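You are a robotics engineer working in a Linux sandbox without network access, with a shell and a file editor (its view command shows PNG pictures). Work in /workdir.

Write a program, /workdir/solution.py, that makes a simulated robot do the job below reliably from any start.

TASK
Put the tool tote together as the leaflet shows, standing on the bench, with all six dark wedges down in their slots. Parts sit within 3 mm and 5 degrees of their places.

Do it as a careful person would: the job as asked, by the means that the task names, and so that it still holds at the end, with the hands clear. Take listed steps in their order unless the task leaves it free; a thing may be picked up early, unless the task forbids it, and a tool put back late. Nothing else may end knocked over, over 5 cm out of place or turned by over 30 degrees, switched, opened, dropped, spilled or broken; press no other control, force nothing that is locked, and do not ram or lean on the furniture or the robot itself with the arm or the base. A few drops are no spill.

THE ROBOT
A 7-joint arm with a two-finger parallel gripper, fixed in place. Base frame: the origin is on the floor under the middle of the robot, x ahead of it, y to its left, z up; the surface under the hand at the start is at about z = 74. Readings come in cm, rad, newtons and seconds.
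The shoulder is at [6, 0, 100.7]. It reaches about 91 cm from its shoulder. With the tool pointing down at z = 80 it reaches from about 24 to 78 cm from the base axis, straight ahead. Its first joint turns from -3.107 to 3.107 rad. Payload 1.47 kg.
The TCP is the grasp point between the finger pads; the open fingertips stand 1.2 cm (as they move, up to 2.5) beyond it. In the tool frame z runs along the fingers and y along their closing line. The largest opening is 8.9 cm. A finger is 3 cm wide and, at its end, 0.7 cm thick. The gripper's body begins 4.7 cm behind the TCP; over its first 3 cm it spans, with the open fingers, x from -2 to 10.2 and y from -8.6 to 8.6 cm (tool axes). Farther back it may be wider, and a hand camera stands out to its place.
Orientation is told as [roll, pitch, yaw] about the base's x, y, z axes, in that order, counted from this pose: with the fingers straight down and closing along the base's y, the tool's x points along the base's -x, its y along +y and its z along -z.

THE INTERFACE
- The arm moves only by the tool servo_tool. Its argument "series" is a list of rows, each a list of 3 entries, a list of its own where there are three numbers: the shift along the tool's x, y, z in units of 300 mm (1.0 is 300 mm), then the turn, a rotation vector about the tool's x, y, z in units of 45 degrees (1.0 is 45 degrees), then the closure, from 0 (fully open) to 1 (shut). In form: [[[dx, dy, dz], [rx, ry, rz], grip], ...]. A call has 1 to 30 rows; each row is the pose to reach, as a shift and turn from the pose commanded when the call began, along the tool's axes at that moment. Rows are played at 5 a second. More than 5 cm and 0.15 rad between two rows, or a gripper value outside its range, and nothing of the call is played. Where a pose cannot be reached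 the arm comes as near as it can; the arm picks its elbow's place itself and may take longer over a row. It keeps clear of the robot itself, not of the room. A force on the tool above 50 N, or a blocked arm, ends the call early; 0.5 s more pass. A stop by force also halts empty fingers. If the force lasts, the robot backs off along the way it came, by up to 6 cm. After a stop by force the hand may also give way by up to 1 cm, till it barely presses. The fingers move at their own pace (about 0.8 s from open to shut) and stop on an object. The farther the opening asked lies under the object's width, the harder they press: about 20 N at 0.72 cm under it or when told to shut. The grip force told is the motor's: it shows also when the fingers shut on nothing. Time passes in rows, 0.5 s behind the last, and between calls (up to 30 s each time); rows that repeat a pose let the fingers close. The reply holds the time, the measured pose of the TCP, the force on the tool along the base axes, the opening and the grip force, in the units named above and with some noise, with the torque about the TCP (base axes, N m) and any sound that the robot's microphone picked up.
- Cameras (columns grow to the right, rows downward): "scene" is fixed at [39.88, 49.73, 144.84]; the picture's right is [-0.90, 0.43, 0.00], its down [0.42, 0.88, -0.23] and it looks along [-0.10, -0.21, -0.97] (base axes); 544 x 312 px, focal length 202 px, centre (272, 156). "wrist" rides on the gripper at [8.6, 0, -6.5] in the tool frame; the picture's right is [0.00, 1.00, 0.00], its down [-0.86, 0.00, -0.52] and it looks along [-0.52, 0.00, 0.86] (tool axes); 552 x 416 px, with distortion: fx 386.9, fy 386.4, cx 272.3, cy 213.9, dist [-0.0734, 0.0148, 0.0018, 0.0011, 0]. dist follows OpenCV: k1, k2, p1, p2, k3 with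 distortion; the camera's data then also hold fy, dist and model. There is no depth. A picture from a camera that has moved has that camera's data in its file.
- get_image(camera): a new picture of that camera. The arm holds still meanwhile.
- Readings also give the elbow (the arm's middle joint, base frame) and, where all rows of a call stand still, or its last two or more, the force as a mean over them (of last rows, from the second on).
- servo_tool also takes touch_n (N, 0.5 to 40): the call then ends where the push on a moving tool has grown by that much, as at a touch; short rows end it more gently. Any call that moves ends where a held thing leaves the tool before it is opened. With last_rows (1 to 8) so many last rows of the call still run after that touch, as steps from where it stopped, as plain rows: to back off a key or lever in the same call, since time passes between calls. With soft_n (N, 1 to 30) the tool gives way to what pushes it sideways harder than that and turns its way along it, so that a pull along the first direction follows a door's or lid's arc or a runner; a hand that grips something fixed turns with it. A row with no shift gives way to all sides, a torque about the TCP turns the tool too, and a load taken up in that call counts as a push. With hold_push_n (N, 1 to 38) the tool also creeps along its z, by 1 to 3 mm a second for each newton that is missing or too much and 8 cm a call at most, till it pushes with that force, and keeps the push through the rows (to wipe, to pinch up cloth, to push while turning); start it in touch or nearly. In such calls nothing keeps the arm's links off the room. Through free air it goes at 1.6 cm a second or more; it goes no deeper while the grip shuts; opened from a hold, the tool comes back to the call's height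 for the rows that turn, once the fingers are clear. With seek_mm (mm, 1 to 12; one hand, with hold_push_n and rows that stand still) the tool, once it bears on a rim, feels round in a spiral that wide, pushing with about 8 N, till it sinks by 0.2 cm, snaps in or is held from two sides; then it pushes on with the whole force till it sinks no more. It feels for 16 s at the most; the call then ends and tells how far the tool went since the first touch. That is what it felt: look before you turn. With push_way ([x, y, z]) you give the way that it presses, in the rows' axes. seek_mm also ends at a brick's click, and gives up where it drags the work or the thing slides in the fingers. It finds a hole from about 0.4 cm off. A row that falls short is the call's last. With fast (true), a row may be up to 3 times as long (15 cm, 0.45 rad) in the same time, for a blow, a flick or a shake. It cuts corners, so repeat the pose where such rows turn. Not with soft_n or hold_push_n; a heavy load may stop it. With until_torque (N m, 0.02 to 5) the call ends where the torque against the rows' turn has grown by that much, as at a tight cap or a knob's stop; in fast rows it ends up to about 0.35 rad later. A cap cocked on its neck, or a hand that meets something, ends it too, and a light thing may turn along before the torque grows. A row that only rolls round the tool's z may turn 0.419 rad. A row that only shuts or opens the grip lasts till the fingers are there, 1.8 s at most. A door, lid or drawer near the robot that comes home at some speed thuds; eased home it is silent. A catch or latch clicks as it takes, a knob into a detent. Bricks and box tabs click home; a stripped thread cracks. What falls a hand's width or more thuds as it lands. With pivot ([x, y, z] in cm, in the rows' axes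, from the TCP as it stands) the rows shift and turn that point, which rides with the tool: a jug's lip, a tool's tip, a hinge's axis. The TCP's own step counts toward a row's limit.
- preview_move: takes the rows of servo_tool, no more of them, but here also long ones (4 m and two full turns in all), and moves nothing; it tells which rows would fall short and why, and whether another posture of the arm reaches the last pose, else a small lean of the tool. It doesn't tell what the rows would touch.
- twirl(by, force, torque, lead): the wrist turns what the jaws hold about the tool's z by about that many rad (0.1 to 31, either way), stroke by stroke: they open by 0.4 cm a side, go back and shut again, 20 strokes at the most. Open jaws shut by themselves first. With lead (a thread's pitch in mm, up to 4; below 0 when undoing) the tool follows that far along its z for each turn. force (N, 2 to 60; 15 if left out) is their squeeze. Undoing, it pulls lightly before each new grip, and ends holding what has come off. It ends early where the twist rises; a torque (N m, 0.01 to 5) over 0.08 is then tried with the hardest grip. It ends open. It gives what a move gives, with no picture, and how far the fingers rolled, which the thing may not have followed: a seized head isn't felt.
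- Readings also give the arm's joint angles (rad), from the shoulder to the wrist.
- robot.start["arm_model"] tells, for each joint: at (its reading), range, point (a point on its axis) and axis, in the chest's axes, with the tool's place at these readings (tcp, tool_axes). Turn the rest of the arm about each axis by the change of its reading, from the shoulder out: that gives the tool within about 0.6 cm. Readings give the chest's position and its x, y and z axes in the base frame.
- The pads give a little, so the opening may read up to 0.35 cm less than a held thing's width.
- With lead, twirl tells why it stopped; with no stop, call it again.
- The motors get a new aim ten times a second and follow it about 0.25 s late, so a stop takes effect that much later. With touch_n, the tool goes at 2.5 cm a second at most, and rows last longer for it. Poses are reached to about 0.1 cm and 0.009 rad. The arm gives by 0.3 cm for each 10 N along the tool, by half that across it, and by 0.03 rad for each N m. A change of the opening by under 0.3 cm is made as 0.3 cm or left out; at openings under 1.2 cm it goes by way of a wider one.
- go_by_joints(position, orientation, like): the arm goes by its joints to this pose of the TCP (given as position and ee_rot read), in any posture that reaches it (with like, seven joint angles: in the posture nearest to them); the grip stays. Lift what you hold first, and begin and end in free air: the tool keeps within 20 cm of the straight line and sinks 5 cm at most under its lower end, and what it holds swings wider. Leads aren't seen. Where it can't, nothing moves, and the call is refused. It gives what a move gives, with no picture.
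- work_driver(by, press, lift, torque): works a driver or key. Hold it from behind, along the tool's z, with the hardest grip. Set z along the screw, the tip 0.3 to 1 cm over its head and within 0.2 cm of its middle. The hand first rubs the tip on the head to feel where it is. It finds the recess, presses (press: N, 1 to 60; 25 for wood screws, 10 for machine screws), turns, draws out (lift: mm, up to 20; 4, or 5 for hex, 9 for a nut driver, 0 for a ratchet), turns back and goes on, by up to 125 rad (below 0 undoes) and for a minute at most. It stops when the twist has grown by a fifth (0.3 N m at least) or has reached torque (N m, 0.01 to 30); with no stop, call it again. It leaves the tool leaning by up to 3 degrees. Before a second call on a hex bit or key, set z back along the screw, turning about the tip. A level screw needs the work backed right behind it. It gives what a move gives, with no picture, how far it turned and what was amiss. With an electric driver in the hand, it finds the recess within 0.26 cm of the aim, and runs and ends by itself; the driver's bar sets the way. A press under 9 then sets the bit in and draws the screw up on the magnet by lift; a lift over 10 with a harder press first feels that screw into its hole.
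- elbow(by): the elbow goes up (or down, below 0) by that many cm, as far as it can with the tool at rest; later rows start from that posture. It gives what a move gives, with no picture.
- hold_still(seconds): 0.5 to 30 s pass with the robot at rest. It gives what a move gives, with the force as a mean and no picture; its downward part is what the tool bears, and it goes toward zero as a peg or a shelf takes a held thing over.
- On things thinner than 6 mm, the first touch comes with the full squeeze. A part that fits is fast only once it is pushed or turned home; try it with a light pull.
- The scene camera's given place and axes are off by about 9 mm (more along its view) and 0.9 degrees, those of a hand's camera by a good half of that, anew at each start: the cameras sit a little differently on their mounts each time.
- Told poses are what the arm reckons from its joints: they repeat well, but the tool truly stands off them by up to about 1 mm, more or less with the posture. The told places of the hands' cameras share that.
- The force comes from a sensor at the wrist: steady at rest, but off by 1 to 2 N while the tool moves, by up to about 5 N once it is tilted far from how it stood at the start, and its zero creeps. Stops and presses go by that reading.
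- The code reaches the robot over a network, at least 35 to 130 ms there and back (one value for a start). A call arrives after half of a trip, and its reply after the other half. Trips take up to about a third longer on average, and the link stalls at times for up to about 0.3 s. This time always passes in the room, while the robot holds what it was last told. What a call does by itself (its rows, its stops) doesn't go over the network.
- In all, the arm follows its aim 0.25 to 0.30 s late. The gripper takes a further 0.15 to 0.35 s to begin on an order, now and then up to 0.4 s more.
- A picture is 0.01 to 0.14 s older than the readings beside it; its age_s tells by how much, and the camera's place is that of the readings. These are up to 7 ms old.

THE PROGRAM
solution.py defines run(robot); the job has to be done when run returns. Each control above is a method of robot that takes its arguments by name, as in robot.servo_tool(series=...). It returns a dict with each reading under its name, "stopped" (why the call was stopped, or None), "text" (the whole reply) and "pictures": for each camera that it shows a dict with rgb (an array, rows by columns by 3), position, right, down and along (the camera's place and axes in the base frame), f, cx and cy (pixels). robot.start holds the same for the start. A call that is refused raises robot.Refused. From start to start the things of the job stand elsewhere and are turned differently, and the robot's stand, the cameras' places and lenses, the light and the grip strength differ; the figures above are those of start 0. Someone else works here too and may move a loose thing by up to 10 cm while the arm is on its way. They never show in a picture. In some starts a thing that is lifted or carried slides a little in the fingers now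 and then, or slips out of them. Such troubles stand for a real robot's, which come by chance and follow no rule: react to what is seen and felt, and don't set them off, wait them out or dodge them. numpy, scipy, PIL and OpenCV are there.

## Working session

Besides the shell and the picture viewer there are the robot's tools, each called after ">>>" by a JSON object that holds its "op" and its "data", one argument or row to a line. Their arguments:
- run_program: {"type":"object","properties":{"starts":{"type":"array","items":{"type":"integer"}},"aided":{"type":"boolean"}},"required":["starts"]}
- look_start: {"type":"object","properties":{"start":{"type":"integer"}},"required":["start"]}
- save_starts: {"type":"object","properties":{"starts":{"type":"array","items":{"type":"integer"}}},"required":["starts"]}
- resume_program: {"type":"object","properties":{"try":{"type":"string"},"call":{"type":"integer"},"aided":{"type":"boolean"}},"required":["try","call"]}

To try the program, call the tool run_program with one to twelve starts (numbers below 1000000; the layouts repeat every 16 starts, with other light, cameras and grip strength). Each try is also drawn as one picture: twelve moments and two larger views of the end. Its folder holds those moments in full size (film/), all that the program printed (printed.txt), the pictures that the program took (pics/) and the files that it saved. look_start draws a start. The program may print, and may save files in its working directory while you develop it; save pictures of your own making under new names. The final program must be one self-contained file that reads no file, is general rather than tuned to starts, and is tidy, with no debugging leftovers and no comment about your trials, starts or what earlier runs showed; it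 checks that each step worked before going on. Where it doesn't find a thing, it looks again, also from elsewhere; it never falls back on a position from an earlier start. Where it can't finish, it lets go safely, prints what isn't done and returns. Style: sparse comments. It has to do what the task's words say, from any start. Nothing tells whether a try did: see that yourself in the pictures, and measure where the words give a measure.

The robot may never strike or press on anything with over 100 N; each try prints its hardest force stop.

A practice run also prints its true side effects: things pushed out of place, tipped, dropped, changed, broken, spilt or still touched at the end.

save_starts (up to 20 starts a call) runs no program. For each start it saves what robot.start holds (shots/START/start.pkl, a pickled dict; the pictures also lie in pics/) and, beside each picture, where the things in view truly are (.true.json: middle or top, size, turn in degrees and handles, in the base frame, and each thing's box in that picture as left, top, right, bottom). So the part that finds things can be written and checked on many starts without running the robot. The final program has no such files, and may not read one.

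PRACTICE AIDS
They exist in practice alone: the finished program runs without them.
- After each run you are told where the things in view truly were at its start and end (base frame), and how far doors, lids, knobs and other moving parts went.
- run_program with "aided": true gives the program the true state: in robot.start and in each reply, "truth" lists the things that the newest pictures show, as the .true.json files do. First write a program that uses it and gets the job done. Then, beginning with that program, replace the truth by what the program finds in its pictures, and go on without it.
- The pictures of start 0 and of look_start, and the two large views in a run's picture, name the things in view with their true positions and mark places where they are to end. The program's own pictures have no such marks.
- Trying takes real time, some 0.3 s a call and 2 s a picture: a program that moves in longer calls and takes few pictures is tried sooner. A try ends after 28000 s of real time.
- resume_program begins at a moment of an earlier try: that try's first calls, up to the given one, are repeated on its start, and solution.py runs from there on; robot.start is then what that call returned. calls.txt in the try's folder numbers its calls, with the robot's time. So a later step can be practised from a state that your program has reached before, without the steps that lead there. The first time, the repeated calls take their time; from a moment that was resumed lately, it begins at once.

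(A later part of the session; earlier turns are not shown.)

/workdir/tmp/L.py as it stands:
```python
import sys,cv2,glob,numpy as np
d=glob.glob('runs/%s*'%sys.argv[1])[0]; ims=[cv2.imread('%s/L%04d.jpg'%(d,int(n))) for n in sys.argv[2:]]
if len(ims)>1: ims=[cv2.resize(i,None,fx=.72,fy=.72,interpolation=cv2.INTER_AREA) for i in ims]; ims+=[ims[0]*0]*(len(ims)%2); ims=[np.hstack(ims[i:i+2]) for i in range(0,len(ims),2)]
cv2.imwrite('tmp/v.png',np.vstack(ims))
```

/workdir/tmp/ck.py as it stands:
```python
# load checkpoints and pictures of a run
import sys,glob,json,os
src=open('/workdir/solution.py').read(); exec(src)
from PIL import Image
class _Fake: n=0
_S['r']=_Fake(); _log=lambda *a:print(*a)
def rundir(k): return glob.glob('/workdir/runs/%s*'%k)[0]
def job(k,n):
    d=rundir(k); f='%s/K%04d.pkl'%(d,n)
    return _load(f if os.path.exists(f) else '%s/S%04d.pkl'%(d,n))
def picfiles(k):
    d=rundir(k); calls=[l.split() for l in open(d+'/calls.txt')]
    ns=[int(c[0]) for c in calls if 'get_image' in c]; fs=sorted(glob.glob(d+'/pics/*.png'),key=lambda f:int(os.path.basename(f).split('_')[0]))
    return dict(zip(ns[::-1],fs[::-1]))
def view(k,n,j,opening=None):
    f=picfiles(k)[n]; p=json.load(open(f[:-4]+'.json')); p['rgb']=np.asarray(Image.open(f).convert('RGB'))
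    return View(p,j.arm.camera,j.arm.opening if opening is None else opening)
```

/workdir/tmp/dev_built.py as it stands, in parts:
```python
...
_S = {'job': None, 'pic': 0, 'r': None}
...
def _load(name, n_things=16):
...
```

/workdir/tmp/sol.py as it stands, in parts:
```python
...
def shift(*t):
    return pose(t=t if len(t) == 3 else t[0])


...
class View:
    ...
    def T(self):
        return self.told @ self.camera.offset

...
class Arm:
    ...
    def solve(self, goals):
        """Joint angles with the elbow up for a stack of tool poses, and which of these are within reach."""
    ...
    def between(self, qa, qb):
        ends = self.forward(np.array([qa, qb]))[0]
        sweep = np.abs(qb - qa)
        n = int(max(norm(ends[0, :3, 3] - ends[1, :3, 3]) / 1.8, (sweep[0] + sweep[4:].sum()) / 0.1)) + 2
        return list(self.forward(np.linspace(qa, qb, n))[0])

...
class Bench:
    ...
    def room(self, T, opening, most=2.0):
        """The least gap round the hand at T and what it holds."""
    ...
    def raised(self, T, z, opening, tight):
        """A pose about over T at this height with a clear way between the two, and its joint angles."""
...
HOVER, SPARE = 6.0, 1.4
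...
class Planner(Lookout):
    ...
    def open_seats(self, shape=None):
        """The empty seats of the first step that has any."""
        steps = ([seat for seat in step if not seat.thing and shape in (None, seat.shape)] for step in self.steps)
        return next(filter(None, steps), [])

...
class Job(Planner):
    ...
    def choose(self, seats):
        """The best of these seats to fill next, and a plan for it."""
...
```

```bash
cd /workdir && cat > tmp/a1.py <<'E'
exec(open('tmp/ck.py').read())
j=_load('runs/023_start45/S0329.pkl'); _S['job']=j
seat,plan=j.choose(j.open_seats())
goal=plan.thing.T@plan.twin@plan.grip@shift(0,0,-HOVER); op=max(j.arm.opening,plan.width+SPARE)
here=j.arm.T
print('room',j.room(here,op),j.room(goal,op), j.arm.solve(np.array([here,goal])), j.arm.joints)
tight=min(j.room(here,op),j.room(goal,op),.7)-.15
for z in min(here[2, 3], goal[2, 3]) + np.array([0, 1.5, 3, 5, 7, 10, 13, 16, 20, 24, 29, 35]):
    a,b=j.raised(here,z,op,tight),j.raised(goal,z,op,tight)
    print(round(z,1),a and a[0][:3,3].round(1),b and b[0][:3,3].round(1), a and b and min(j.room(T,op,1.3) for T in j.arm.between(a[1],b[1])[1:-1]))
print(here.round(2),goal.round(2))
E
python3 tmp/a1.py
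```

```text
room 1.5978306143300243 1.1339334619481036 (array([[ 1.04185272,  0.43720835,  0.        ,  1.74777538, -0.28873849,
         1.04475953, -1.137793  ],
       [ 1.39462907,  0.34160619,  0.        ,  1.95194097, -0.2416359 ,
         1.02390792, -0.76694263]]), array([ True,  True])) [ 0.82   0.452  0.26   1.742 -0.41   1.077 -1.059]
84.5 [38.3 45.4 87. ] [18.6 47.6 84.5] 1.3
86.0 [38.3 45.4 87. ] [18.6 47.6 86. ] 1.3
87.5 [38.3 45.4 87.5] [18.6 47.6 87.5] 1.3
89.5 [38.3 45.4 89.5] [18.6 47.6 89.5] 1.3
91.5 [38.3 45.4 91.5] [18.6 47.6 91.5] 1.3
94.5 [38.3 45.4 94.5] [18.6 47.6 94.5] 1.3
97.5 [38.3 45.4 97.5] [18.6 47.6 97.5] 1.3
100.5 [ 38.3  45.4 100.5] [ 18.6  47.6 100.5] 1.3
104.5 [ 38.3  45.4 104.5] [ 18.6  47.6 104.5] 1.3
108.5 [ 38.3  45.4 108.5] [ 18.6  47.6 108.5] 1.3
113.5 [ 38.3  45.4 113.5] [ 18.6  47.6 113.5] 1.3
119.5 [ 37.1  43.7 119.5] [ 18.6  47.6 119.5] 1.3
[[-0.67  0.72  0.18 38.26]
 [ 0.7   0.69 -0.18 45.35]
 [-0.26  0.   -0.97 86.97]
 [ 0.    0.    0.    1.  ]] [[-0.65  0.74  0.17 18.61]
 [ 0.72  0.67 -0.19 47.6 ]
 [-0.26  0.   -0.97 84.46]
 [ 0.    0.    0.    1.  ]]
```

```bash
cd /workdir && grep -n "== next handle" runs/023_start33/log.txt | head -3; awk '/== next handle/{f=1} f' runs/023_start33/log.txt | cut -c1-200 | head -90
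```

```text
246: 625 == next handle bar done 10 clock 1199.8 cpu 142
254: 634 == next handle bar done 10 clock 1223.2 cpu 143
261: 646 == next handle bar done 10 clock 1262.1 cpu 145
 625 == next handle bar done 10 clock 1199.8 cpu 142
 625 take handle bar [56.8, 53.2, 74.7] G [-0.0, 0.0, 3.05] tilt 0.2 w 2.4 goal [41.5, 52.0, 73.9]
 629 look  tote 0.82/87 [55.5, 32.63, 73.88] [-0.0, 0.0] 
 632 look held 0.83/152 d[-0.12, -0.06, 0.15] r[0.0, -0.006, -0.001] tote 0.26/15 [55.5, 32.63, 73.88] [-0.0, -0.0] 
 632   opening 2.48
 632 set_down
 633   ! servo_tool stopped in row 7: the held thing left the tool; the commanded pose is now the measured one []
 634 TROUBLE the handle bar slipped out
 634 == next handle bar done 10 clock 1223.2 cpu 143
 634 find handle bar [53.8, 53.7, 77.5]
 639   found [56.3, 54.0, 75.2] up [0.03, 0.04, 1.0]
 639 take handle bar [56.3, 54.0, 75.2] G [-0.0, 0.0, 2.6] tilt 0.16 w 2.4 goal [41.5, 52.0, 73.9]
 644 look  tote 0.75/78 [55.49, 32.64, 73.88] [-0.0, 0.0] 
 645   ! servo_tool stopped in row 9: the force on the tool changed by as much as was asked; the commanded pose now lies on the row's line, as far along as the tool got []
 646 TROUBLE the fingers met something
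 646 == next handle bar done 10 clock 1262.1 cpu 145
 646 find handle bar [56.4, 54.0, 75.2]
 651   found [63.1, 49.0, 74.7] up [-0.0, 0.0, 1.0]
 651 take handle bar [63.1, 49.0, 74.7] G [-0.0, 0.0, 3.05] tilt 0.2 w 2.4 goal [41.5, 52.0, 73.9]
 655 look  tote 0.85/41 [55.49, 32.64, 73.88] [0.0, 0.0] 
 658 look held 0.84/155 d[-0.05, -0.05, 0.09] r[0.0, -0.003, 0.001] tote 0.00/0 [55.49, 32.64, 73.88] [0.0, 0.0] 
 658   opening 2.53
 658 set_down
 661 look held 0.77/154 d[-0.04, -0.05, 0.16] r[0.0, -0.013, 0.0] tote 0.00/0 [55.49, 32.64, 73.88] [-0.0, -0.0] 
 671   creep False steps 8 of 18 F [-0.1, -0.3, -0.3, -0.3, -0.1, -0.1, 0.3, 0.4, 2.6] [-0.2, -0.3, -0.3, -0.2, -0.1, -0.2, 0.3, 0.3, 2.8]
 674 look  tote 0.75/29 [55.49, 32.64, 73.88] [0.0, 0.0] 
 674 == next handle bar done 10 clock 1326.7 cpu 149
 674 take handle bar [41.6, 51.8, 74.7] G [7.5, 0.0, 2.6] tilt 0.0 w 2.4 goal 20.8
 679 look  tote 0.33/22 [55.49, 32.64, 73.88] [0.0, 0.0] 
 682 look held 0.73/119 d[0.06, -0.01, 0.06] r[-0.0, -0.001, 0.0] tote 0.00/0 [55.49, 32.64, 73.88] [0.0, 0.0] 
 682   opening 2.39
 686 look held 0.73/118 d[0.05, -0.0, 0.08] r[-0.001, -0.003, 0.0] left 26.53 miss [[-0.0, -1.6, 3.9]] rot [-0.001, -0.002, 0.004] tote 0.83/288 [55.43, 32.65, 73.9] [0.001, -0.0] 
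 686 align 25.4 (0, 0)
 688 look held 0.75/90 d[0.03, -0.0, 0.08] r[0.0, -0.001, 0.001] left 25.78 miss [[-0.0, -1.6, -0.8]] rot [0.006, -0.002, 0.0] tote 0.95/186 [55.42, 32.68, 73.94] [0.0, 0.0] 
 690 look held 0.72/88 d[0.03, -0.0, 0.08] r[0.0, -0.001, 0.001] left 25.65 miss [[-0.0, -1.2, -0.9]] rot [-0.005, 0.0, 0.003] tote 0.90/202 [55.49, 32.69, 73.98] [0.0, 0.0] 
 692 look held 0.72/90 d[0.03, -0.0, 0.08] r[0.0, -0.001, 0.001] left 25.69 miss [[-0.0, -1.1, -0.4]] rot [0.001, -0.002, 0.001] tote 0.94/195 [55.45, 32.69, 73.94] [0.0, 0.0] 
 694 look held 0.73/88 d[0.03, -0.0, 0.08] r[0.0, -0.001, 0.001] left 25.62 miss [[-0.0, -1.3, -0.4]] rot [-0.003, -0.0, -0.0] tote 0.88/215 [55.46, 32.68, 73.97] [-0.0, -0.0] 
 696 look held 0.72/88 d[0.03, -0.0, 0.08] r[0.0, -0.001, 0.001] left 25.64 miss [[-0.0, -0.6, 0.0]] rot [-0.001, -0.001, 0.002] tote 0.89/204 [55.43, 32.67, 73.96] [0.0, -0.0] 
 698 look held 0.73/90 d[0.03, -0.0, 0.08] r[-0.0, -0.001, 0.001] left 25.71 miss [[-0.0, -0.7, -0.5]] rot [-0.001, 0.0, 0.006] tote 0.92/195 [55.43, 32.7, 73.95] [0.0, -0.0] 
 700 look held 0.73/88 d[0.03, -0.0, 0.08] r[-0.0, -0.001, 0.001] left 25.65 miss [[-0.0, -1.2, -0.1]] rot [-0.001, -0.0, 0.002] tote 0.92/201 [55.43, 32.68, 73.94] [0.0, 0.0] 
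 701   force [-0.15, 0.01, -0.45] [-0.01, -0.05, -0.01]
 708   creep True steps 7 of 7 F [0.1, 0.1, 0.2, 0.4, 0.3, 0.8, 0.7, 1.5] [0.2, 0.1, 0.1, 0.4, 0.3, 0.9, 0.7, 1.7]
 709 look held 0.72/82 d[0.03, -0.0, 0.08] r[-0.0, -0.001, 0.001] left 25.31 miss [[-0.0, -0.7, -0.4]] rot [-0.0, -0.001, -0.0] tote 0.87/431 [55.44, 32.66, 74.0] [0.022, 0.022] 
 710 align 25.4 (0, 0)
 712 look held 0.71/84 d[0.03, -0.0, 0.08] r[0.0, -0.0, 0.001] left 25.44 miss [[-0.0, -2.1, -0.5]] rot [-0.001, -0.003, -0.001] tote 0.88/327 [55.44, 32.65, 73.94] [-0.0, -0.0] 
 714 look held 0.73/88 d[0.03, -0.0, 0.08] r[-0.0, -0.001, 0.001] left 25.67 miss [[-0.0, -0.4, -0.9]] rot [0.002, 0.004, 0.0] tote 0.91/199 [55.44, 32.67, 73.97] [0.0, 0.0] 
 716 look held 0.73/89 d[0.02, -0.0, 0.08] r[-0.0, -0.001, 0.001] left 25.65 miss [[-0.0, -0.2, 0.1]] rot [0.0, -0.001, 0.006] tote 0.93/198 [55.45, 32.67, 73.95] [0.0, -0.0] 
 717   force [-0.34, 0.18, -0.51] [-0.03, -0.09, -0.01]
 724   creep True steps 7 of 7 F [0.3, 0.2, 0.1, 0.4, 0.5, 0.5, 0.5, 0.5] [0.3, 0.1, 0.1, 0.4, 0.5, 0.5, 0.5, 0.4]
 725 look held 0.70/80 d[0.03, -0.0, 0.08] r[-0.0, -0.0, 0.001] left 25.18 miss [[-0.0, -0.2, -0.4]] rot [0.0, 0.0, 0.003] tote 0.85/371 [55.48, 32.61, 73.97] [0.02, 0.022] 
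 725 feed 20.76
 726   force [-0.47, -0.31, -1.07] [0.01, -0.03, -0.01]
 727   ! servo_tool stopped in row 4: the force on the tool changed by as much as was asked; the commanded pose now lies on the row's line, as far along as the tool got []
 728   force [0.09, 0.58, -0.95] [-0.01, -0.04, 0.01]
 729   force [0.06, 0.5, -0.97] [-0.04, -0.04, 0.01]
 730 look held 0.71/69 d[0.04, -0.01, 0.06] r[-0.0, 0.001, 0.0] left 24.81 miss [[-0.0, -0.5, 0.0]] rot [0.002, 0.025, 0.0] tote 0.72/369 [55.49, 32.67, 73.91] [-0.001, -0.0] 
 732   force [-0.37, 0.23, -0.26] [-0.02, -0.12, -0.01]
 733 look held 0.68/76 d[0.05, -0.01, 0.07] r[-0.001, -0.0, 0.0] left 21.82 miss [[-0.1, -0.1, -1.9]] rot [-0.003, 0.031, 0.002] tote 0.78/438 [55.52, 32.63, 73.94] [-0.0, 0.0] 
 735   force [-0.49, 0.27, -0.54] [-0.04, -0.12, -0.01]
 736 look held 0.70/94 d[0.05, -0.01, 0.06] r[-0.001, -0.0, 0.0] left 20.73 miss [[-0.1, 0.3, -1.7]] rot [-0.002, 0.032, 0.0] tote 0.82/428 [55.51, 32.58, 73.96] [-0.0, 0.0] 
 739 look  tote 0.88/318 [55.48, 32.66, 73.91] [-0.022, -0.022] 
 739 check False False [-21.01, -0.04, -0.9] [-0.028, -0.082, 0.001]
 739 == next handle bar done 10 clock 1426.7 cpu 160
 739 TROUBLE no handle bar can be brought to its place
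 739 == next handle bar done 10 clock 1426.7 cpu 160
 739 TROUBLE no handle bar can be brought to its place
 739 == next handle bar done 10 clock 1426.7 cpu 160
 739 TROUBLE no handle bar can be brought to its place
 739 == next handle bar done 10 clock 1426.7 cpu 161
 739 TROUBLE no handle bar can be brought to its place
```

```bash
cd /workdir && python3 tmp/L.py 023_start33 632 644 655 739; ls runs/023_start33/L06[3-5]*; grep -n "== next\|TROUBLE\|take\|find\|found" runs/023_start39/log.txt | cut -c1-150 | sed -n 1,200p | tail -62
```

```text
runs/023_start33/L0632.jpg
runs/023_start33/L0644.jpg
runs/023_start33/L0655.jpg
runs/023_start33/L0658.jpg
2:  46 == next end done 0 clock 171.4 cpu 69
3:  46 take side [74.2, 26.5, 76.6] G [-6.0, 0.0, 3.75] tilt 0.0 w 1.2 goal [50.4, 21.5, 73.9]
11:  69 == next end done 0 clock 233.1 cpu 74
12:  69 take divider [35.4, 43.4, 75.9] G [-0.0, 0.0, 2.85] tilt 0.0 w 1.2 goal [14.4, 48.5, 73.9]
20:  88 == next end done 0 clock 274.6 cpu 79
21:  88 take wedge [46.9, 30.6, 76.0] G [0.6, 0.0, 4.35] tilt 0.0 w 2.4 goal [35.4, 38.0, 73.9]
29: 111 == next end done 0 clock 317.9 cpu 84
30: 111 take wedge [40.2, 33.4, 76.0] G [-0.6, 0.0, 4.35] tilt 0.0 w 2.4 goal [39.9, 33.5, 73.9]
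38: 135 == next end done 0 clock 352.1 cpu 86
39: 135 take end [24.8, 57.6, 82.0] G [0.0, 0.0, 16.65] tilt 0.0 w 1.4 goal 0.0
60: 188 == next end done 1 clock 431.2 cpu 92
61: 188 take end [70.0, 31.9, 82.1] G [0.0, 0.25, 15.52] tilt 0.26 w 1.4 goal 0.0
80: 236 == next wedge done 2 clock 502.9 cpu 98
81: 236 take wedge [26.5, 44.2, 76.0] G [1.66, 0.0, 4.77] tilt 0.26 w 2.4 goal 0.7
97: 268 == next wedge done 3 clock 555.7 cpu 106
98: 268 take wedge [40.4, 33.1, 76.0] G [1.66, 0.0, 4.77] tilt 0.26 w 2.4 goal 0.7
114: 303 == next wedge done 4 clock 624.9 cpu 114
115: 303 take wedge [19.4, 44.7, 76.0] G [1.66, 0.0, 4.77] tilt 0.26 w 2.4 goal 0.7
130: 336 == next wedge done 5 clock 685.7 cpu 120
131: 336 take wedge [9.7, 57.6, 76.0] G [1.66, 0.0, 4.77] tilt 0.26 w 2.4 goal 0.7
146: 367 == next side done 6 clock 755.0 cpu 126
147: 367 take side [50.4, 21.5, 76.6] G [-1.3, 0.0, 4.85] tilt 0.0 w 1.2 goal 0.0
170: 416 TROUBLE the side is stuck
173: 419 == next side done 7 clock 848.4 cpu 137
174: 419 take side [28.2, 69.9, 76.6] G [-0.47, 0.0, 3.24] tilt 0.26 w 1.2 goal [27.9, 54.5, 73.9]
182: 442 == next side done 7 clock 890.1 cpu 139
183: 442 take side [27.9, 54.5, 76.6] G [-1.3, 0.0, 4.85] tilt 0.0 w 1.2 goal 0.0
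201: 479 == next divider done 8 clock 952.2 cpu 145
202: 479 take divider [60.2, 17.6, 75.9] G [-0.0, 0.0, 2.85] tilt 0.0 w 1.2 goal 0.0
304: 697 TROUBLE the divider does not enter
309: 712 == next divider done 8 clock 1297.2 cpu 193
310: 712 take divider [60.2, 17.7, 75.9] G [-0.0, 0.0, 2.85] tilt 0.0 w 1.2 goal 0.0
329: 749 == next divider done 9 clock 1355.2 cpu 200
330: 749 take divider [14.3, 48.4, 75.9] G [-0.0, 0.0, 2.85] tilt 0.0 w 1.2 goal 0.0
348: 784 == next handle bar done 10 clock 1421.6 cpu 207
349: 784 take handle bar [32.8, 31.7, 74.7] G [-7.5, 0.0, 2.6] tilt 0.0 w 2.4 goal 20.8
381: 831 == next handle bar done 10 clock 1508.0 cpu 228
382: 831 take handle bar [35.6, 58.3, 87.3] G [7.5, 0.0, 1.75] tilt 0.07 w 2.4 goal 5.8
438: 899 TROUBLE the handle bar is stuck
441: 902 == next handle bar done 10 clock 1608.4 cpu 241
442: 902 take handle bar [45.4, 47.4, 87.9] G [-7.5, 0.0, 1.75] tilt 0.03 w 2.4 goal 0.0
495: 965 TROUBLE the handle bar is stuck
498: 968 == next wedge done 11 clock 1729.4 cpu 287
499: 968 take wedge [49.8, 15.6, 76.0] G [1.2, 0.0, 4.35] tilt 0.0 w 2.4 goal 0.7
514:1008 == next wedge done 11 clock 1803.1 cpu 302
515:1008 find wedge [57.8, 33.2, 88.8]
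516:1023   found [60.7, 29.5, 74.5] up [-1.0, -0.0, -0.0]
517:1023 take wedge [35.4, 38.0, 76.0] G [1.39, 0.0, 4.58] tilt 0.13 w 2.4 goal 0.7
577:1174 TROUBLE the wedge does not enter
582:1191 == next wedge done 11 clock 2154.6 cpu 385
583:1191 take wedge [35.5, 38.0, 76.0] G [1.2, 0.0, 4.35] tilt 0.0 w 2.4 goal 0.7
645:1355 TROUBLE the wedge does not enter
```

View /workdir/tmp/v.png

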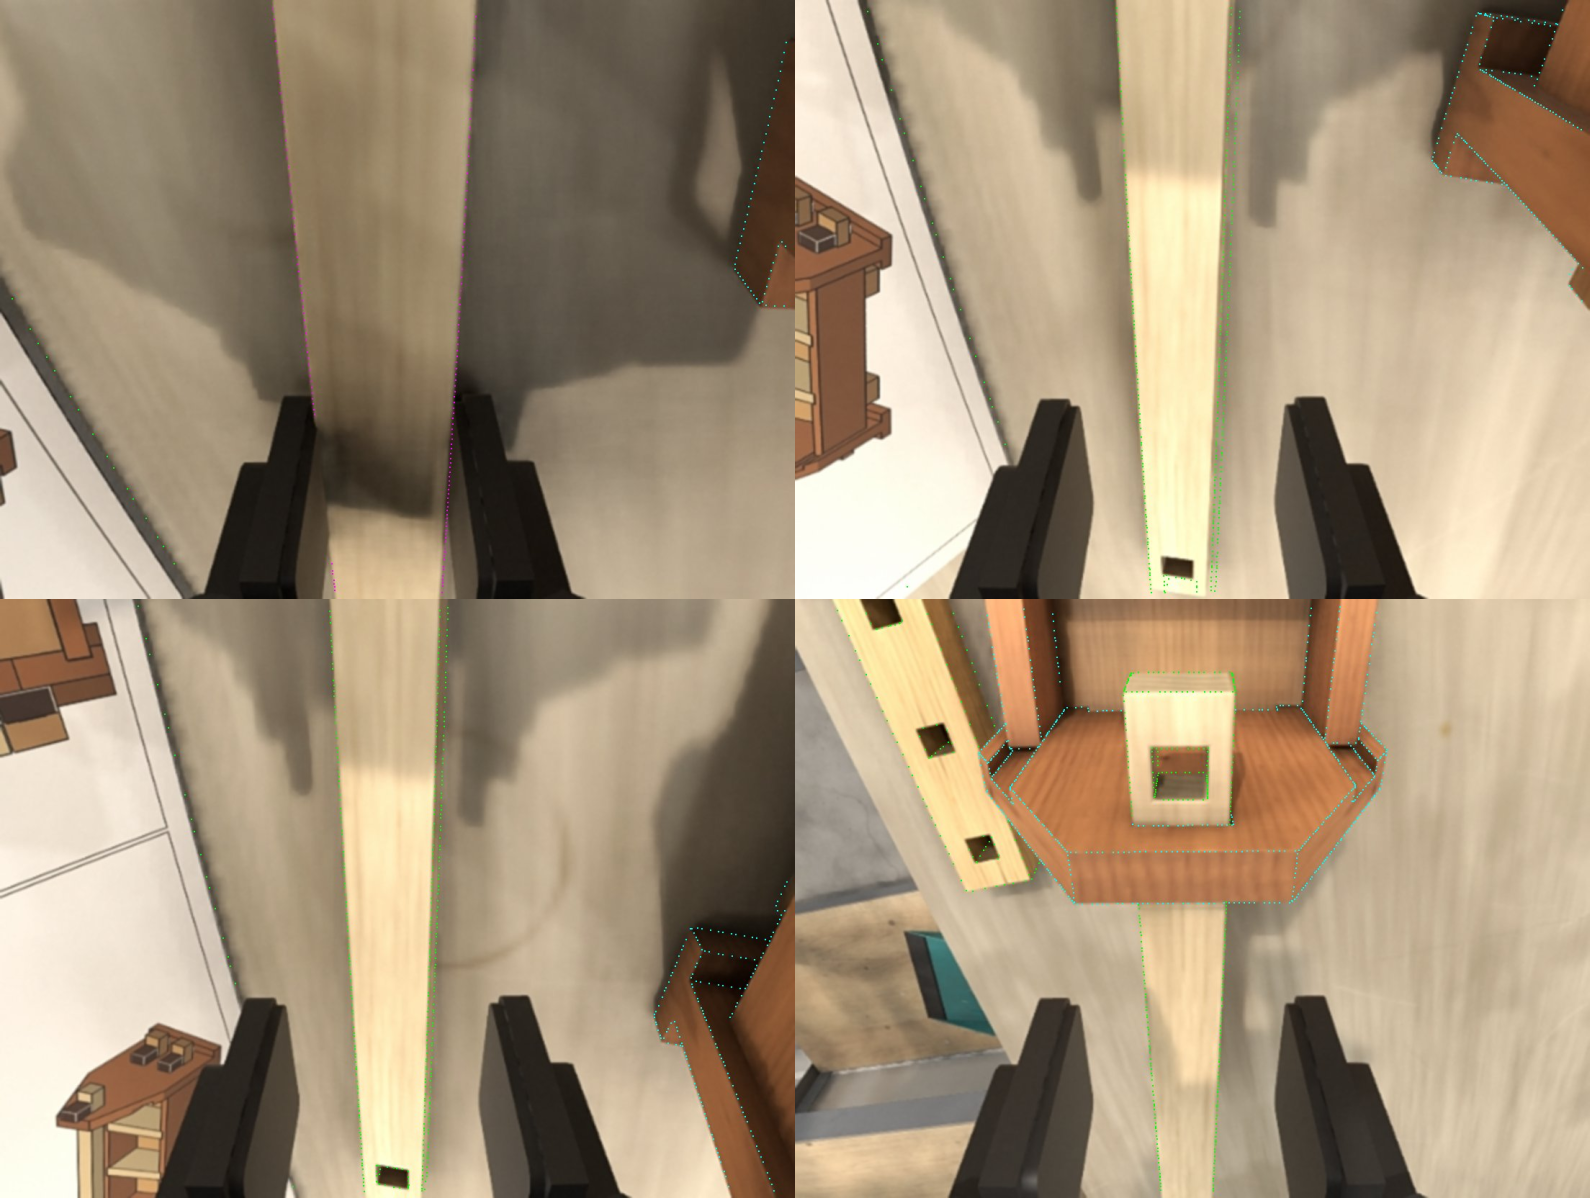

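```bash
cd /workdir && sed -n '39,79p;146,222p' runs/023_start39/log.txt | cut -c1-215
```

```text
 135 take end [24.8, 57.6, 82.0] G [0.0, 0.0, 16.65] tilt 0.0 w 1.4 goal 0.0
 138 look  tote 0.65/33 [49.25, 42.38, 73.89]  
 141 look held 0.89/310 d[0.03, 0.02, -0.05] r[-0.004, 0.005, 0.001] tote 0.26/6 [49.25, 42.38, 73.89]  
 141   opening 1.4
 144 look held 0.75/311 d[0.02, 0.02, -0.04] r[-0.004, 0.006, 0.002] left 5.98 miss [[0.1, -0.5, 4.5], [-0.1, -0.5, 4.5]] rot [-0.001, 0.002, 0.003] tote 0.88/108 [49.26, 42.3, 73.89]  
 144 align 4.0 (0, 0)
 149   creep False steps 3 of 7 F [-1.1, -1.1, -0.9, 1.7] [-1.1, -1.0, -0.7, 2.0]
 150 look held 0.68/300 d[0.01, 0.02, -0.03] r[-0.004, 0.007, 0.002] left 4.35 miss [[0.1, -0.5, 0.2], [-0.1, -0.5, -0.1]] rot [-0.004, 0.003, 0.004] tote 0.89/103 [49.29, 42.3, 73.88]  
 154   creep False steps 2 of 7 F [-1.0, -0.6, 2.0] [-1.1, 0.0, 2.3]
 155 look held 0.71/299 d[0.01, 0.01, -0.04] r[-0.008, 0.006, 0.001] left 4.31 miss [[0.1, 0.3, 0.4], [-0.1, 0.3, 0.4]] rot [0.0, 0.002, 0.002] tote 0.90/103 [49.28, 42.32, 73.89]  
 159   creep False steps 2 of 7 F [-1.0, -0.5, 2.1] [-0.9, -0.5, 2.6]
 160 look held 0.70/299 d[0.01, 0.01, -0.04] r[-0.009, 0.006, 0.002] left 4.28 miss [[-0.1, 0.1, 0.2], [0.1, 0.1, 0.2]] rot [0.001, 0.0, -0.002] tote 0.90/103 [49.28, 42.31, 73.89]  
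 172   creep True steps 11 of 11 F [-0.9, -0.1, 0.3, 0.6, 0.9, 0.9, 0.9, 0.7, 0.3, 0.4, 0.4, 0.2] [-0.9, 0.1, 0.5, 0.6, 0.8, 0.4, 1.0, 0.4, 0.2, 0.4, 0.2, -0.1]
 173 look held 0.69/302 d[0.02, 0.04, -0.07] r[0.006, 0.01, 0.001] left 3.41 miss [[-0.0, -0.4, 0.3], [0.0, -0.4, 0.2]] rot [-0.002, -0.016, -0.0] tote 0.88/90 [49.28, 42.3, 73.89]  
 173 advance 0.3
 175 look held 0.66/273 d[0.02, 0.04, -0.07] r[0.009, 0.01, 0.002] left 1.56 miss [[-0.0, -0.3, 0.3], [0.0, -0.3, 0.2]] rot [-0.002, -0.022, -0.001] tote 0.90/89 [49.33, 42.26, 73.88]  
 177 look held 0.66/274 d[0.02, 0.03, -0.08] r[0.007, 0.012, 0.0] left 0.25 miss [[-0.0, -0.2, 0.4], [0.0, -0.2, 0.2]] rot [-0.002, -0.019, -0.001] tote 0.90/119 [49.31, 42.26, 73.9]  
 184   creep True steps 6 of 6 F [0.1, 0.1, 0.3, 0.7, 0.6, 0.9, 1.1] [-0.2, 0.3, 0.4, 0.5, 0.3, 0.8, 1.0]
 185 look held 0.59/278 d[0.11, 0.03, 0.01] r[0.007, 0.004, 0.0] left 0.01 miss [[-0.0, -0.4, -1.0], [0.0, -0.4, -0.8]] rot [0.005, -0.02, -0.001] tote 0.88/119 [49.51, 42.03, 73.89]  
 188 look  tote 0.88/113 [49.51, 41.97, 73.88]  ['end']
 188 check True False [-0.03, 0.02, 0.0] [0.0, -0.0, 0.003]
 188 == next end done 1 clock 431.2 cpu 92
 188 take end [70.0, 31.9, 82.1] G [0.0, 0.25, 15.52] tilt 0.26 w 1.4 goal 0.0
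 191 look  tote 0.86/75 [49.52, 41.96, 73.88]  
 194 look held 0.76/265 d[0.03, 0.03, -0.1] r[0.009, -0.007, 0.001] tote 0.82/79 [49.48, 41.98, 73.89]  
 194   opening 1.4
 197 look held 0.71/266 d[0.04, 0.02, -0.1] r[0.008, -0.008, 0.002] left 5.83 miss [[0.1, -0.1, 4.4], [-0.1, -0.1, 4.5]] rot [-0.002, 0.002, -0.005] tote 0.87/114 [49.54, 41.99, 73.89]  
 197 align 4.0 (0, 0)
 201   creep False steps 2 of 7 F [-1.1, -0.6, 2.1] [-1.2, -0.4, 2.7]
 202 look held 0.70/252 d[0.03, 0.02, -0.09] r[0.007, -0.008, 0.003] left 4.29 miss [[0.0, -0.5, 0.7], [-0.0, -0.5, 0.8]] rot [-0.002, 0.002, -0.0] tote 0.87/90 [49.54, 41.98, 73.89]  
 206   creep False steps 2 of 7 F [0.3, 0.2, 2.2] [0.1, 0.1, 3.7]
 207 look held 0.76/292 d[0.03, 0.02, -0.08] r[0.004, -0.013, 0.001] left 4.39 miss [[-0.1, -0.2, -0.2], [0.1, -0.2, 0.0]] rot [-0.004, 0.004, 0.002] tote 0.83/96 [49.54, 42.04, 73.88]  
 220   creep True steps 12 of 12 F [1.3, 1.9, 2.4, 2.3, 2.5, 2.6, 2.7, 2.7, 2.8, 2.7, 2.6, 2.6, 2.6] [1.8, 2.1, 2.4, 2.1, 2.3, 2.4, 2.6, 2.8, 2.7, 2.3, 2.7, 2.5, 2.7]
 221 look held 0.71/260 d[0.02, 0.01, -0.08] r[-0.006, -0.011, -0.0] left 3.43 miss [[-0.0, -0.6, -0.2], [0.0, -0.6, -0.0]] rot [-0.003, 0.018, 0.001] tote 0.85/82 [49.56, 42.01, 73.89]  
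 221 advance 0.3
 223 look held 0.72/250 d[0.01, 0.0, -0.08] r[-0.006, -0.011, 0.001] left 1.64 miss [[-0.1, -0.4, -0.4], [0.1, -0.4, -0.3]] rot [-0.003, 0.023, 0.004] tote 0.76/87 [49.51, 42.06, 73.91]  
 225 look held 0.75/236 d[-0.01, 0.01, -0.07] r[-0.005, -0.011, 0.001] left 0.33 miss [[0.1, -0.4, -0.6], [-0.1, -0.4, -0.4]] rot [-0.003, 0.021, -0.003] tote 0.73/79 [49.44, 42.07, 73.91]  
 232   creep True steps 6 of 6 F [2.4, 2.3, 3.0, 3.4, 3.7, 3.7, 3.6] [2.3, 1.9, 3.3, 3.2, 3.5, 3.8, 3.8]
 233 look held 0.69/237 d[-0.01, 0.01, -0.08] r[-0.006, -0.01, 0.001] left -0.00 miss [[-0.1, -0.4, -0.7], [0.1, -0.4, -0.5]] rot [-0.003, 0.021, 0.002] tote 0.73/83 [49.24, 42.35, 73.89]  
 236 look  tote 0.71/122 [49.22, 42.4, 73.93]  
 236 check True False [-0.05, 0.02, 0.0] [-0.0, -0.0, 0.001]
 367 == next side done 6 clock 755.0 cpu 126
 367 take side [50.4, 21.5, 76.6] G [-1.3, 0.0, 4.85] tilt 0.0 w 1.2 goal 0.0
 371 look  tote 0.76/130 [49.24, 42.43, 73.89]  
 374 look held 0.70/126 d[-0.09, 0.01, -0.06] r[0.0, -0.005, 0.004] tote 0.70/32 [49.24, 42.43, 73.89]  
 374   opening 1.21
 379 look held 0.82/133 d[-0.03, 0.01, -0.01] r[-0.007, -0.083, 0.002] left 10.86 miss [[0.6, 5.7, 8.3], [1.2, 4.3, -8.1]] rot [0.009, -0.078, 0.007] tote 0.77/144 [49.08, 42.57, 73.89]  
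 379 align 9.85 (0, 0)
 381 look held 0.82/133 d[-0.02, 0.01, -0.01] r[-0.008, -0.083, 0.003] left 10.07 miss [[0.4, -1.0, -0.0], [0.4, -0.5, 0.0]] rot [-0.001, 0.0, -0.002] tote 0.83/143 [49.08, 42.53, 73.88]  
 383 look held 0.81/133 d[-0.03, 0.01, -0.01] r[-0.008, -0.083, 0.003] left 10.16 miss [[1.0, -0.1, 0.2], [1.0, 0.7, -0.2]] rot [-0.002, -0.002, -0.004] tote 0.84/143 [49.15, 42.49, 73.88]  
 385 look held 0.82/133 d[-0.02, 0.01, -0.01] r[-0.008, -0.083, 0.003] left 10.16 miss [[0.9, -0.5, -0.1], [0.9, -0.3, 0.1]] rot [0.002, 0.001, -0.001] tote 0.88/145 [49.22, 42.41, 73.88]  
 387 look held 0.82/133 d[-0.03, 0.01, -0.01] r[-0.008, -0.083, 0.003] left 10.13 miss [[0.2, -0.5, -0.2], [0.2, -0.3, 0.2]] rot [-0.0, 0.002, -0.001] tote 0.86/146 [49.21, 42.41, 73.88]  
 395   creep True steps 7 of 7 F [-0.5, -0.4, -0.5, -0.5, -0.3, -0.3, -0.3, 0.2] [-0.4, -0.4, -0.5, -0.6, -0.3, -0.3, -0.1, 0.3]
 396 look held 0.80/133 d[-0.03, 0.01, -0.01] r[-0.008, -0.083, 0.003] left 9.47 miss [[0.0, -0.6, -0.4], [0.0, 0.2, 0.4]] rot [0.0, 0.004, -0.004] tote 0.88/145 [49.21, 42.41, 73.88]  
 396 advance 0.3
 398 look held 0.70/124 d[-0.22, 0.02, 0.18] r[-0.012, 0.081, 0.005] left 7.52 miss [[-6.0, -0.1, -17.0], [-3.1, 3.1, 17.7]] rot [0.009, 0.167, -0.016] tote 0.90/138 [49.32, 42.4, 73.89]  
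 400 look held 0.61/111 d[-0.39, -0.05, -0.31] r[-0.015, 0.318, 0.015] left 3.44 miss [[-21.8, -0.4, -39.3], [-4.6, 3.9, 43.7]] rot [0.009, 0.408, -0.023] tote 0.83/77 [49.34, 42.52, 73.89]  
 401   ! servo_tool stopped in row 8: the force on the tool changed by as much as was asked; the commanded pose now lies on the row's line, as far along as the tool got []
 404 look held 0.53/101 d[-0.75, -0.04, -0.13] r[-0.015, 0.407, 0.011] left 2.67 miss [[-25.2, -0.4, -45.9], [-0.7, 3.3, 52.2]] rot [0.004, 0.489, -0.019] tote 0.84/67 [49.34, 42.53, 73.89]  
 405   ! servo_tool stopped in row 6: the force on the tool changed by as much as was asked; the commanded pose now lies on the row's line, as far along as the tool got []
 408 look held 0.00/101 d[-0.75, -0.04, -0.13] r[-0.015, 0.407, 0.011] left 2.85 miss [[-7.1, -0.3, -12.2], [-5.6, 2.1, 12.6]] rot [-0.001, 0.119, -0.011] tote 0.79/91 [49.23, 42.75, 73.89]  
 409   ! servo_tool stopped in row 2: the force on the tool changed by as much as was asked; the commanded pose now lies on the row's line, as far along as the tool got []
 412 look held 0.01/101 d[-0.75, -0.04, -0.13] r[-0.015, 0.407, 0.011] left 3.06 miss [[-6.1, -0.5, -11.1], [-4.9, 1.7, 11.4]] rot [-0.004, 0.108, -0.011] tote 0.79/98 [49.24, 42.74, 73.89]  
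 413   ! servo_tool stopped in row 4: the force on the tool changed by as much as was asked; the commanded pose now lies on the row's line, as far along as the tool got []
 416 look held 0.02/101 d[-0.75, -0.04, -0.13] r[-0.015, 0.407, 0.011] left 3.65 miss [[-3.9, -0.7, -4.5], [-3.7, 1.5, 4.6]] rot [-0.005, 0.043, -0.011] tote 0.81/109 [49.34, 42.88, 73.89]  
 416 TROUBLE the side is stuck
 419 look  tote 0.77/214 [49.34, 42.8, 73.89]  ['side']
 419 check True False [0.03, 0.01, -0.0] [-0.0, -0.0, 0.007]
 419 == next side done 7 clock 848.4 cpu 137
 419 take side [28.2, 69.9, 76.6] G [-0.47, 0.0, 3.24] tilt 0.26 w 1.2 goal [27.9, 54.5, 73.9]
 423 look  tote 0.00/0 [49.34, 42.8, 73.89]  
 426 look held 0.66/145 d[0.18, -0.01, 0.1] r[-0.001, 0.001, 0.002] tote 0.00/0 [49.34, 42.8, 73.89]  
 426   opening 1.21
 426 set_down
 429 look held 0.85/155 d[0.14, -0.0, -0.27] r[-0.002, -0.076, 0.003] tote 0.00/0 [49.34, 42.8, 73.89]  
 439   creep False steps 8 of 18 F [2.6, 2.7, 2.4, 2.6, 1.3, 2.4, 2.4, 3.0, 4.5] [2.8, 2.6, 1.9, 2.7, 1.5, 2.6, 2.1, 3.1, 4.4]
 442 look  tote 0.53/18 [49.34, 42.8, 73.89]  
 442 == next side done 7 clock 890.1 cpu 139
 442 take side [27.9, 54.5, 76.6] G [-1.3, 0.0, 4.85] tilt 0.0 w 1.2 goal 0.0
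 445 look  tote 0.69/22 [49.34, 42.8, 73.89]  
 448 look held 0.73/127 d[0.09, -0.0, 0.05] r[0.001, 0.002, 0.001] tote 0.00/0 [49.34, 42.8, 73.89]  
 448   opening 1.21
 452 look held 0.66/127 d[0.1, 0.0, 0.05] r[-0.0, 0.003, 0.002] left 11.01 miss [[1.7, -5.9, 0.5], [1.7, -4.7, -0.5]] rot [0.001, -0.004, -0.006] tote 0.71/172 [49.39, 42.76, 73.89]  
 452 align 9.85 (0, 0)
 454 look held 0.70/127 d[0.09, 0.01, 0.06] r[-0.0, 0.002, 0.001] left 10.18 miss [[1.3, 1.0, 0.3], [1.3, 0.5, -0.3]] rot [0.003, -0.003, 0.002] tote 0.70/195 [49.4, 42.75, 73.89]  
 456 look held 0.73/127 d[0.09, 0.01, 0.06] r[-0.001, 0.002, 0.002] left 10.07 miss [[-0.3, -0.0, -0.3], [-0.3, 0.5, 0.3]] rot [-0.002, 0.003, -0.003] tote 0.73/194 [49.41, 42.75, 73.91]  
 463   creep True steps 6 of 6 F [-0.6, -0.6, -0.6, -0.7, -0.7, -0.7, -0.5] [-0.6, -0.4, -1.0, -0.7, -0.5, -0.5, -0.6]
 464 look held 0.71/127 d[0.09, 0.01, 0.06] r[-0.0, 0.002, 0.003] left 9.46 miss [[-0.2, -0.5, -0.3], [-0.2, 0.2, 0.3]] rot [-0.001, 0.003, -0.003] tote 0.72/197 [49.4, 42.77, 73.9]  
 464 advance 0.3
 466 look held 0.73/127 d[0.1, 0.01, 0.05] r[0.0, 0.002, 0.002] left 7.46 miss [[-0.5, -0.7, -0.2], [-0.5, 0.1, 0.2]] rot [-0.0, 0.002, -0.004] tote 0.67/173 [49.41, 42.75, 73.91]  
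 468 look held 0.80/127 d[0.1, 0.02, 0.04] r[0.0, 0.003, 0.002] left 2.53 miss [[1.0, -0.1, -0.1], [1.0, -0.8, 0.1]] rot [-0.001, 0.001, 0.003] tote 0.60/55 [49.46, 42.71, 73.89]  
 470 look held 0.81/127 d[0.1, 0.02, 0.04] r[0.0, 0.003, 0.002] left 0.28 miss [[1.5, 0.5, -0.1], [1.5, -0.3, 0.1]] rot [-0.001, 0.001, 0.004] tote 0.57/19 [49.46, 42.71, 73.89]  
 475   creep False steps 4 of 6 F [-0.4, -0.5, -0.4, -0.4, 1.8] [-0.1, -0.4, -0.6, -0.7, 2.3]
 476 look held 0.80/127 d[0.1, 0.02, 0.05] r[0.0, 0.003, 0.002] left 0.01 miss [[1.3, 0.4, -0.1], [1.3, -0.3, 0.1]] rot [-0.002, 0.001, 0.004] tote 0.23/4 [49.46, 42.71, 73.89]  
 479 look  tote 0.69/204 [49.44, 42.76, 73.88]  
 479 check True False [0.08, -0.02, -0.0] [0.0, 0.0, 0.004]
 479 == next divider done 8 clock 952.2 cpu 145
 479 take divider [60.2, 17.6, 75.9] G [-0.0, 0.0, 2.85] tilt 0.0 w 1.2 goal 0.0
 482 look  tote 0.00/0 [49.44, 42.76, 73.89]  
 485 look held 0.75/126 d[-0.09, 0.01, 0.01] r[0.001, -0.002, 0.0] tote 0.00/0 [49.44, 42.76, 73.89]  
 485   opening 1.21
 489 look held 0.52/126 d[-0.1, 0.01, 0.01] r[0.001, -0.001, 0.001] left 4.89 miss [[5.5, -0.2, 0.2], [5.9, -0.2, -0.2]] rot [0.004, -0.002, 0.004] tote 0.73/383 [49.38, 42.75, 73.88]  
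 489 align 4.0 (0, 0)
 491 look held 0.52/126 d[-0.09, 0.01, 0.01] r[0.001, -0.0, 0.001] left 4.33 miss [[0.8, -0.6, 0.1], [1.2, -0.6, -0.1]] rot [0.002, -0.003, 0.003] tote 0.71/382 [49.38, 42.74, 73.89]  
 493 look held 0.64/126 d[-0.13, 0.01, -0.2] r[-0.007, -0.039, 0.005] left 4.51 miss [[0.7, 1.9, 2.2], [0.3, 2.0, -2.1]] rot [0.04, 0.007, -0.003] tote 0.74/373 [49.36, 42.74, 73.89]  
 495 look held 0.67/126 d[-0.13, 0.01, -0.19] r[-0.008, -0.04, 0.005] left 4.26 miss [[0.3, 0.3, -0.1], [-0.1, 0.3, 0.1]] rot [-0.003, 0.002, -0.004] tote 0.78/359 [49.37, 42.73, 73.89]  
 501   creep False steps 5 of 7 F [-0.2, -0.3, -0.3, -0.3, -0.4, 1.6] [-0.3, -0.4, -0.6, -0.3, -0.6, 1.8]
 502 look held 0.69/126 d[-0.13, 0.01, -0.2] r[-0.007, -0.039, 0.004] left 3.86 miss [[0.4, 0.3, -0.4], [0.0, 0.3, 0.4]] rot [-0.008, 0.002, -0.003] tote 0.66/286 [49.37, 42.74, 73.9]  
 503 align 4.0 (0, 0)
 505 look held 0.68/126 d[-0.13, 0.01, -0.2] r[-0.009, -0.038, 0.006] left 4.30 miss [[1.0, -0.7, 0.2], [0.7, -0.7, -0.2]] rot [0.003, -0.001, -0.002] tote 0.73/351 [49.36, 42.76, 73.9]  
 507 look held 0.66/126 d[-0.13, 0.01, -0.2] r[-0.008, -0.039, 0.006] left 4.31 miss [[-0.1, 0.3, -0.1], [0.5, 0.3, 0.1]] rot [-0.002, -0.005, 0.005] tote 0.76/358 [49.37, 42.75, 73.88]  
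 509 look held 0.67/126 d[-0.13, 0.01, -0.2] r[-0.008, -0.039, 0.005] left 4.29 miss [[0.3, 0.5, 0.3], [0.5, 0.5, -0.3]] rot [0.005, 0.004, 0.001] tote 0.74/360 [49.38, 42.77, 73.9]  
 511 look held 0.68/126 d[-0.13, 0.01, -0.2] r[-0.008, -0.04, 0.005] left 4.26 miss [[-0.3, 0.3, -0.1], [-0.1, 0.3, 0.1]] rot [-0.002, -0.002, 0.002] tote 0.78/356 [49.38, 42.76, 73.89]  
 517   creep False steps 5 of 7 F [-0.4, -0.3, -0.3, -0.3, 0.3, 2.0] [-0.3, -0.5, -0.2, -0.2, 0.5, 2.5]
 518 look held 0.73/126 d[-0.13, 0.01, -0.2] r[-0.008, -0.039, 0.004] left 3.91 miss [[0.3, -0.1, -0.3], [0.5, -0.1, 0.3]] rot [-0.006, -0.0, 0.001] tote 0.64/326 [49.38, 42.75, 73.91]  
 519 align 4.0 (0.06, 0)
 521 look held 0.62/126 d[-0.13, 0.01, -0.2] r[-0.008, -0.039, 0.005] left 4.33 miss [[1.3, -0.4, 0.1], [1.3, -0.4, -0.1]] rot [0.002, 0.001, 0.001] tote 0.74/329 [49.38, 42.76, 73.91]  
 523 look held 0.63/126 d[-0.13, 0.01, -0.2] r[-0.008, -0.039, 0.005] left 4.29 miss [[1.1, 0.1, 0.1], [0.9, 0.1, -0.1]] rot [0.002, -0.002, -0.001] tote 0.77/321 [49.38, 42.79, 73.91]  
```

```bash
cd /workdir && python3 tmp/L.py 023_start39 379 396 502 518; sed -n '223,328p' runs/023_start39/log.txt | grep -A1 "creep" | grep -v "^--" | cut -c1-200 | sed 's/\] \[[-0-9., ]*\]$/]/' 
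```

```text
 535   creep False steps 5 of 7 F [-0.5, 0.2, -0.2, -0.5, -0.1, 1.6]
 536 look held 0.72/125 d[-0.11, 0.01, -0.19] r[-0.009, -0.04, 0.005] left 3.90 miss [[0.2, -0.0, -0.3], [0.1, -0.0, 0.3]] rot [-0.005, -0.0, -0.0] tote 0.65/298 [49.4, 42.77, 73.91]  
 546   creep False steps 2 of 7 F [-0.4, 0.2, 1.8]
 547 look held 0.68/126 d[-0.11, 0.01, -0.19] r[-0.007, -0.041, 0.004] left 4.18 miss [[-0.2, -0.1, 0.3], [0.0, -0.1, -0.3]] rot [0.006, -0.002, 0.002] tote 0.76/316 [49.4, 42.77, 73.91]  
 560   creep False steps 5 of 7 F [-0.4, -0.5, -0.4, -0.3, -0.2, 1.4]
 561 look held 0.70/126 d[-0.11, 0.01, -0.19] r[-0.007, -0.041, 0.004] left 3.85 miss [[-0.0, 0.5, -0.2], [0.0, 0.5, 0.2]] rot [-0.004, -0.001, 0.001] tote 0.68/298 [49.38, 42.77, 73.92]  
 573   creep False steps 4 of 7 F [-0.3, -0.5, -0.5, -0.5, 1.5]
 574 look held 0.72/126 d[-0.11, 0.01, -0.19] r[-0.007, -0.04, 0.004] left 3.96 miss [[0.2, -0.7, -0.3], [0.2, -0.7, 0.3]] rot [-0.005, 0.002, 0.0] tote 0.65/296 [49.37, 42.77, 73.91]  
 590   creep False steps 4 of 7 F [-0.1, -0.1, 1.0, 0.5, 1.6]
 591 look held 0.68/126 d[-0.12, 0.01, -0.19] r[-0.008, -0.04, 0.005] left 3.98 miss [[0.3, -0.2, -0.2], [0.1, -0.2, 0.2]] rot [-0.003, 0.002, -0.002] tote 0.63/284 [49.35, 42.77, 73.85]  
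 610   creep False steps 3 of 7 F [-0.1, -0.2, -0.1, 1.5]
 611 look held 0.71/126 d[-0.11, 0.01, -0.19] r[-0.007, -0.041, 0.004] left 4.03 miss [[-1.2, -1.4, -0.2], [-1.0, -1.4, 0.2]] rot [-0.003, -0.001, 0.003] tote 0.74/308 [49.37, 42.77, 73.87]  
 632   creep False steps 5 of 7 F [0.1, 0.0, 0.1, 0.0, 0.4, 2.2]
 633 look held 0.73/125 d[-0.11, 0.01, -0.19] r[-0.008, -0.041, 0.004] left 3.88 miss [[0.2, 0.1, -0.1], [0.3, 0.1, 0.1]] rot [-0.001, 0.001, 0.001] tote 0.68/321 [49.39, 42.78, 73.91]  
 653   creep False steps 4 of 7 F [0.1, 0.1, 0.0, 0.3, 2.1]
 654 look held 0.75/128 d[-0.04, 0.02, -0.12] r[0.003, -0.015, -0.001] left 3.98 miss [[-0.5, -1.8, -0.2], [-0.6, -1.8, 0.2]] rot [-0.004, -0.002, -0.0] tote 0.67/346 [49.39, 42.78, 73.91]  
 674   creep False steps 4 of 7 F [0.1, 0.1, -0.1, 0.1, 1.8]
 675 look held 0.78/128 d[-0.05, 0.02, -0.12] r[0.002, -0.016, -0.001] left 3.96 miss [[0.7, -1.6, -0.2], [0.2, -1.6, 0.2]] rot [-0.004, -0.0, -0.005] tote 0.71/333 [49.39, 42.77, 73.92]  
 695   creep False steps 4 of 7 F [0.0, 0.0, 0.0, 0.3, 1.5]
 696 look held 0.77/126 d[-0.05, 0.02, -0.12] r[0.003, -0.015, -0.002] left 3.94 miss [[-0.3, -0.4, 0.1], [-0.2, -0.4, -0.1]] rot [0.003, 0.001, 0.001] tote 0.76/334 [49.37, 42.77, 73.89]  
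 709   creep False steps 6 of 18 F [0.1, 0.0, 0.2, 0.1, 0.2, 0.7, 2.4]
 712 look  tote 0.00/0 [49.37, 42.77, 73.89]  
 736   creep True steps 6 of 6 F [0.4, 0.4, 0.3, 0.3, 0.5, 0.4, 0.4]
 737 look held 0.72/123 d[0.05, 0.01, -0.04] r[0.001, -0.0, 0.001] left 3.63 miss [[-0.2, -0.1, -0.2], [-0.1, -0.1, 0.2]] rot [-0.004, 0.004, 0.001] tote 0.74/331 [49.4, 42.77, 73.9]  
 745   creep False steps 3 of 6 F [0.3, 0.4, 0.5, 2.4]
 746 look held 0.76/63 d[0.07, 0.02, -0.05] r[0.001, -0.0, 0.002] left 0.04 miss [[0.0, -0.5, -0.1], [0.1, -0.5, 0.1]] rot [-0.002, 0.004, 0.001] tote 0.78/170 [49.37, 42.74, 73.92]  
```

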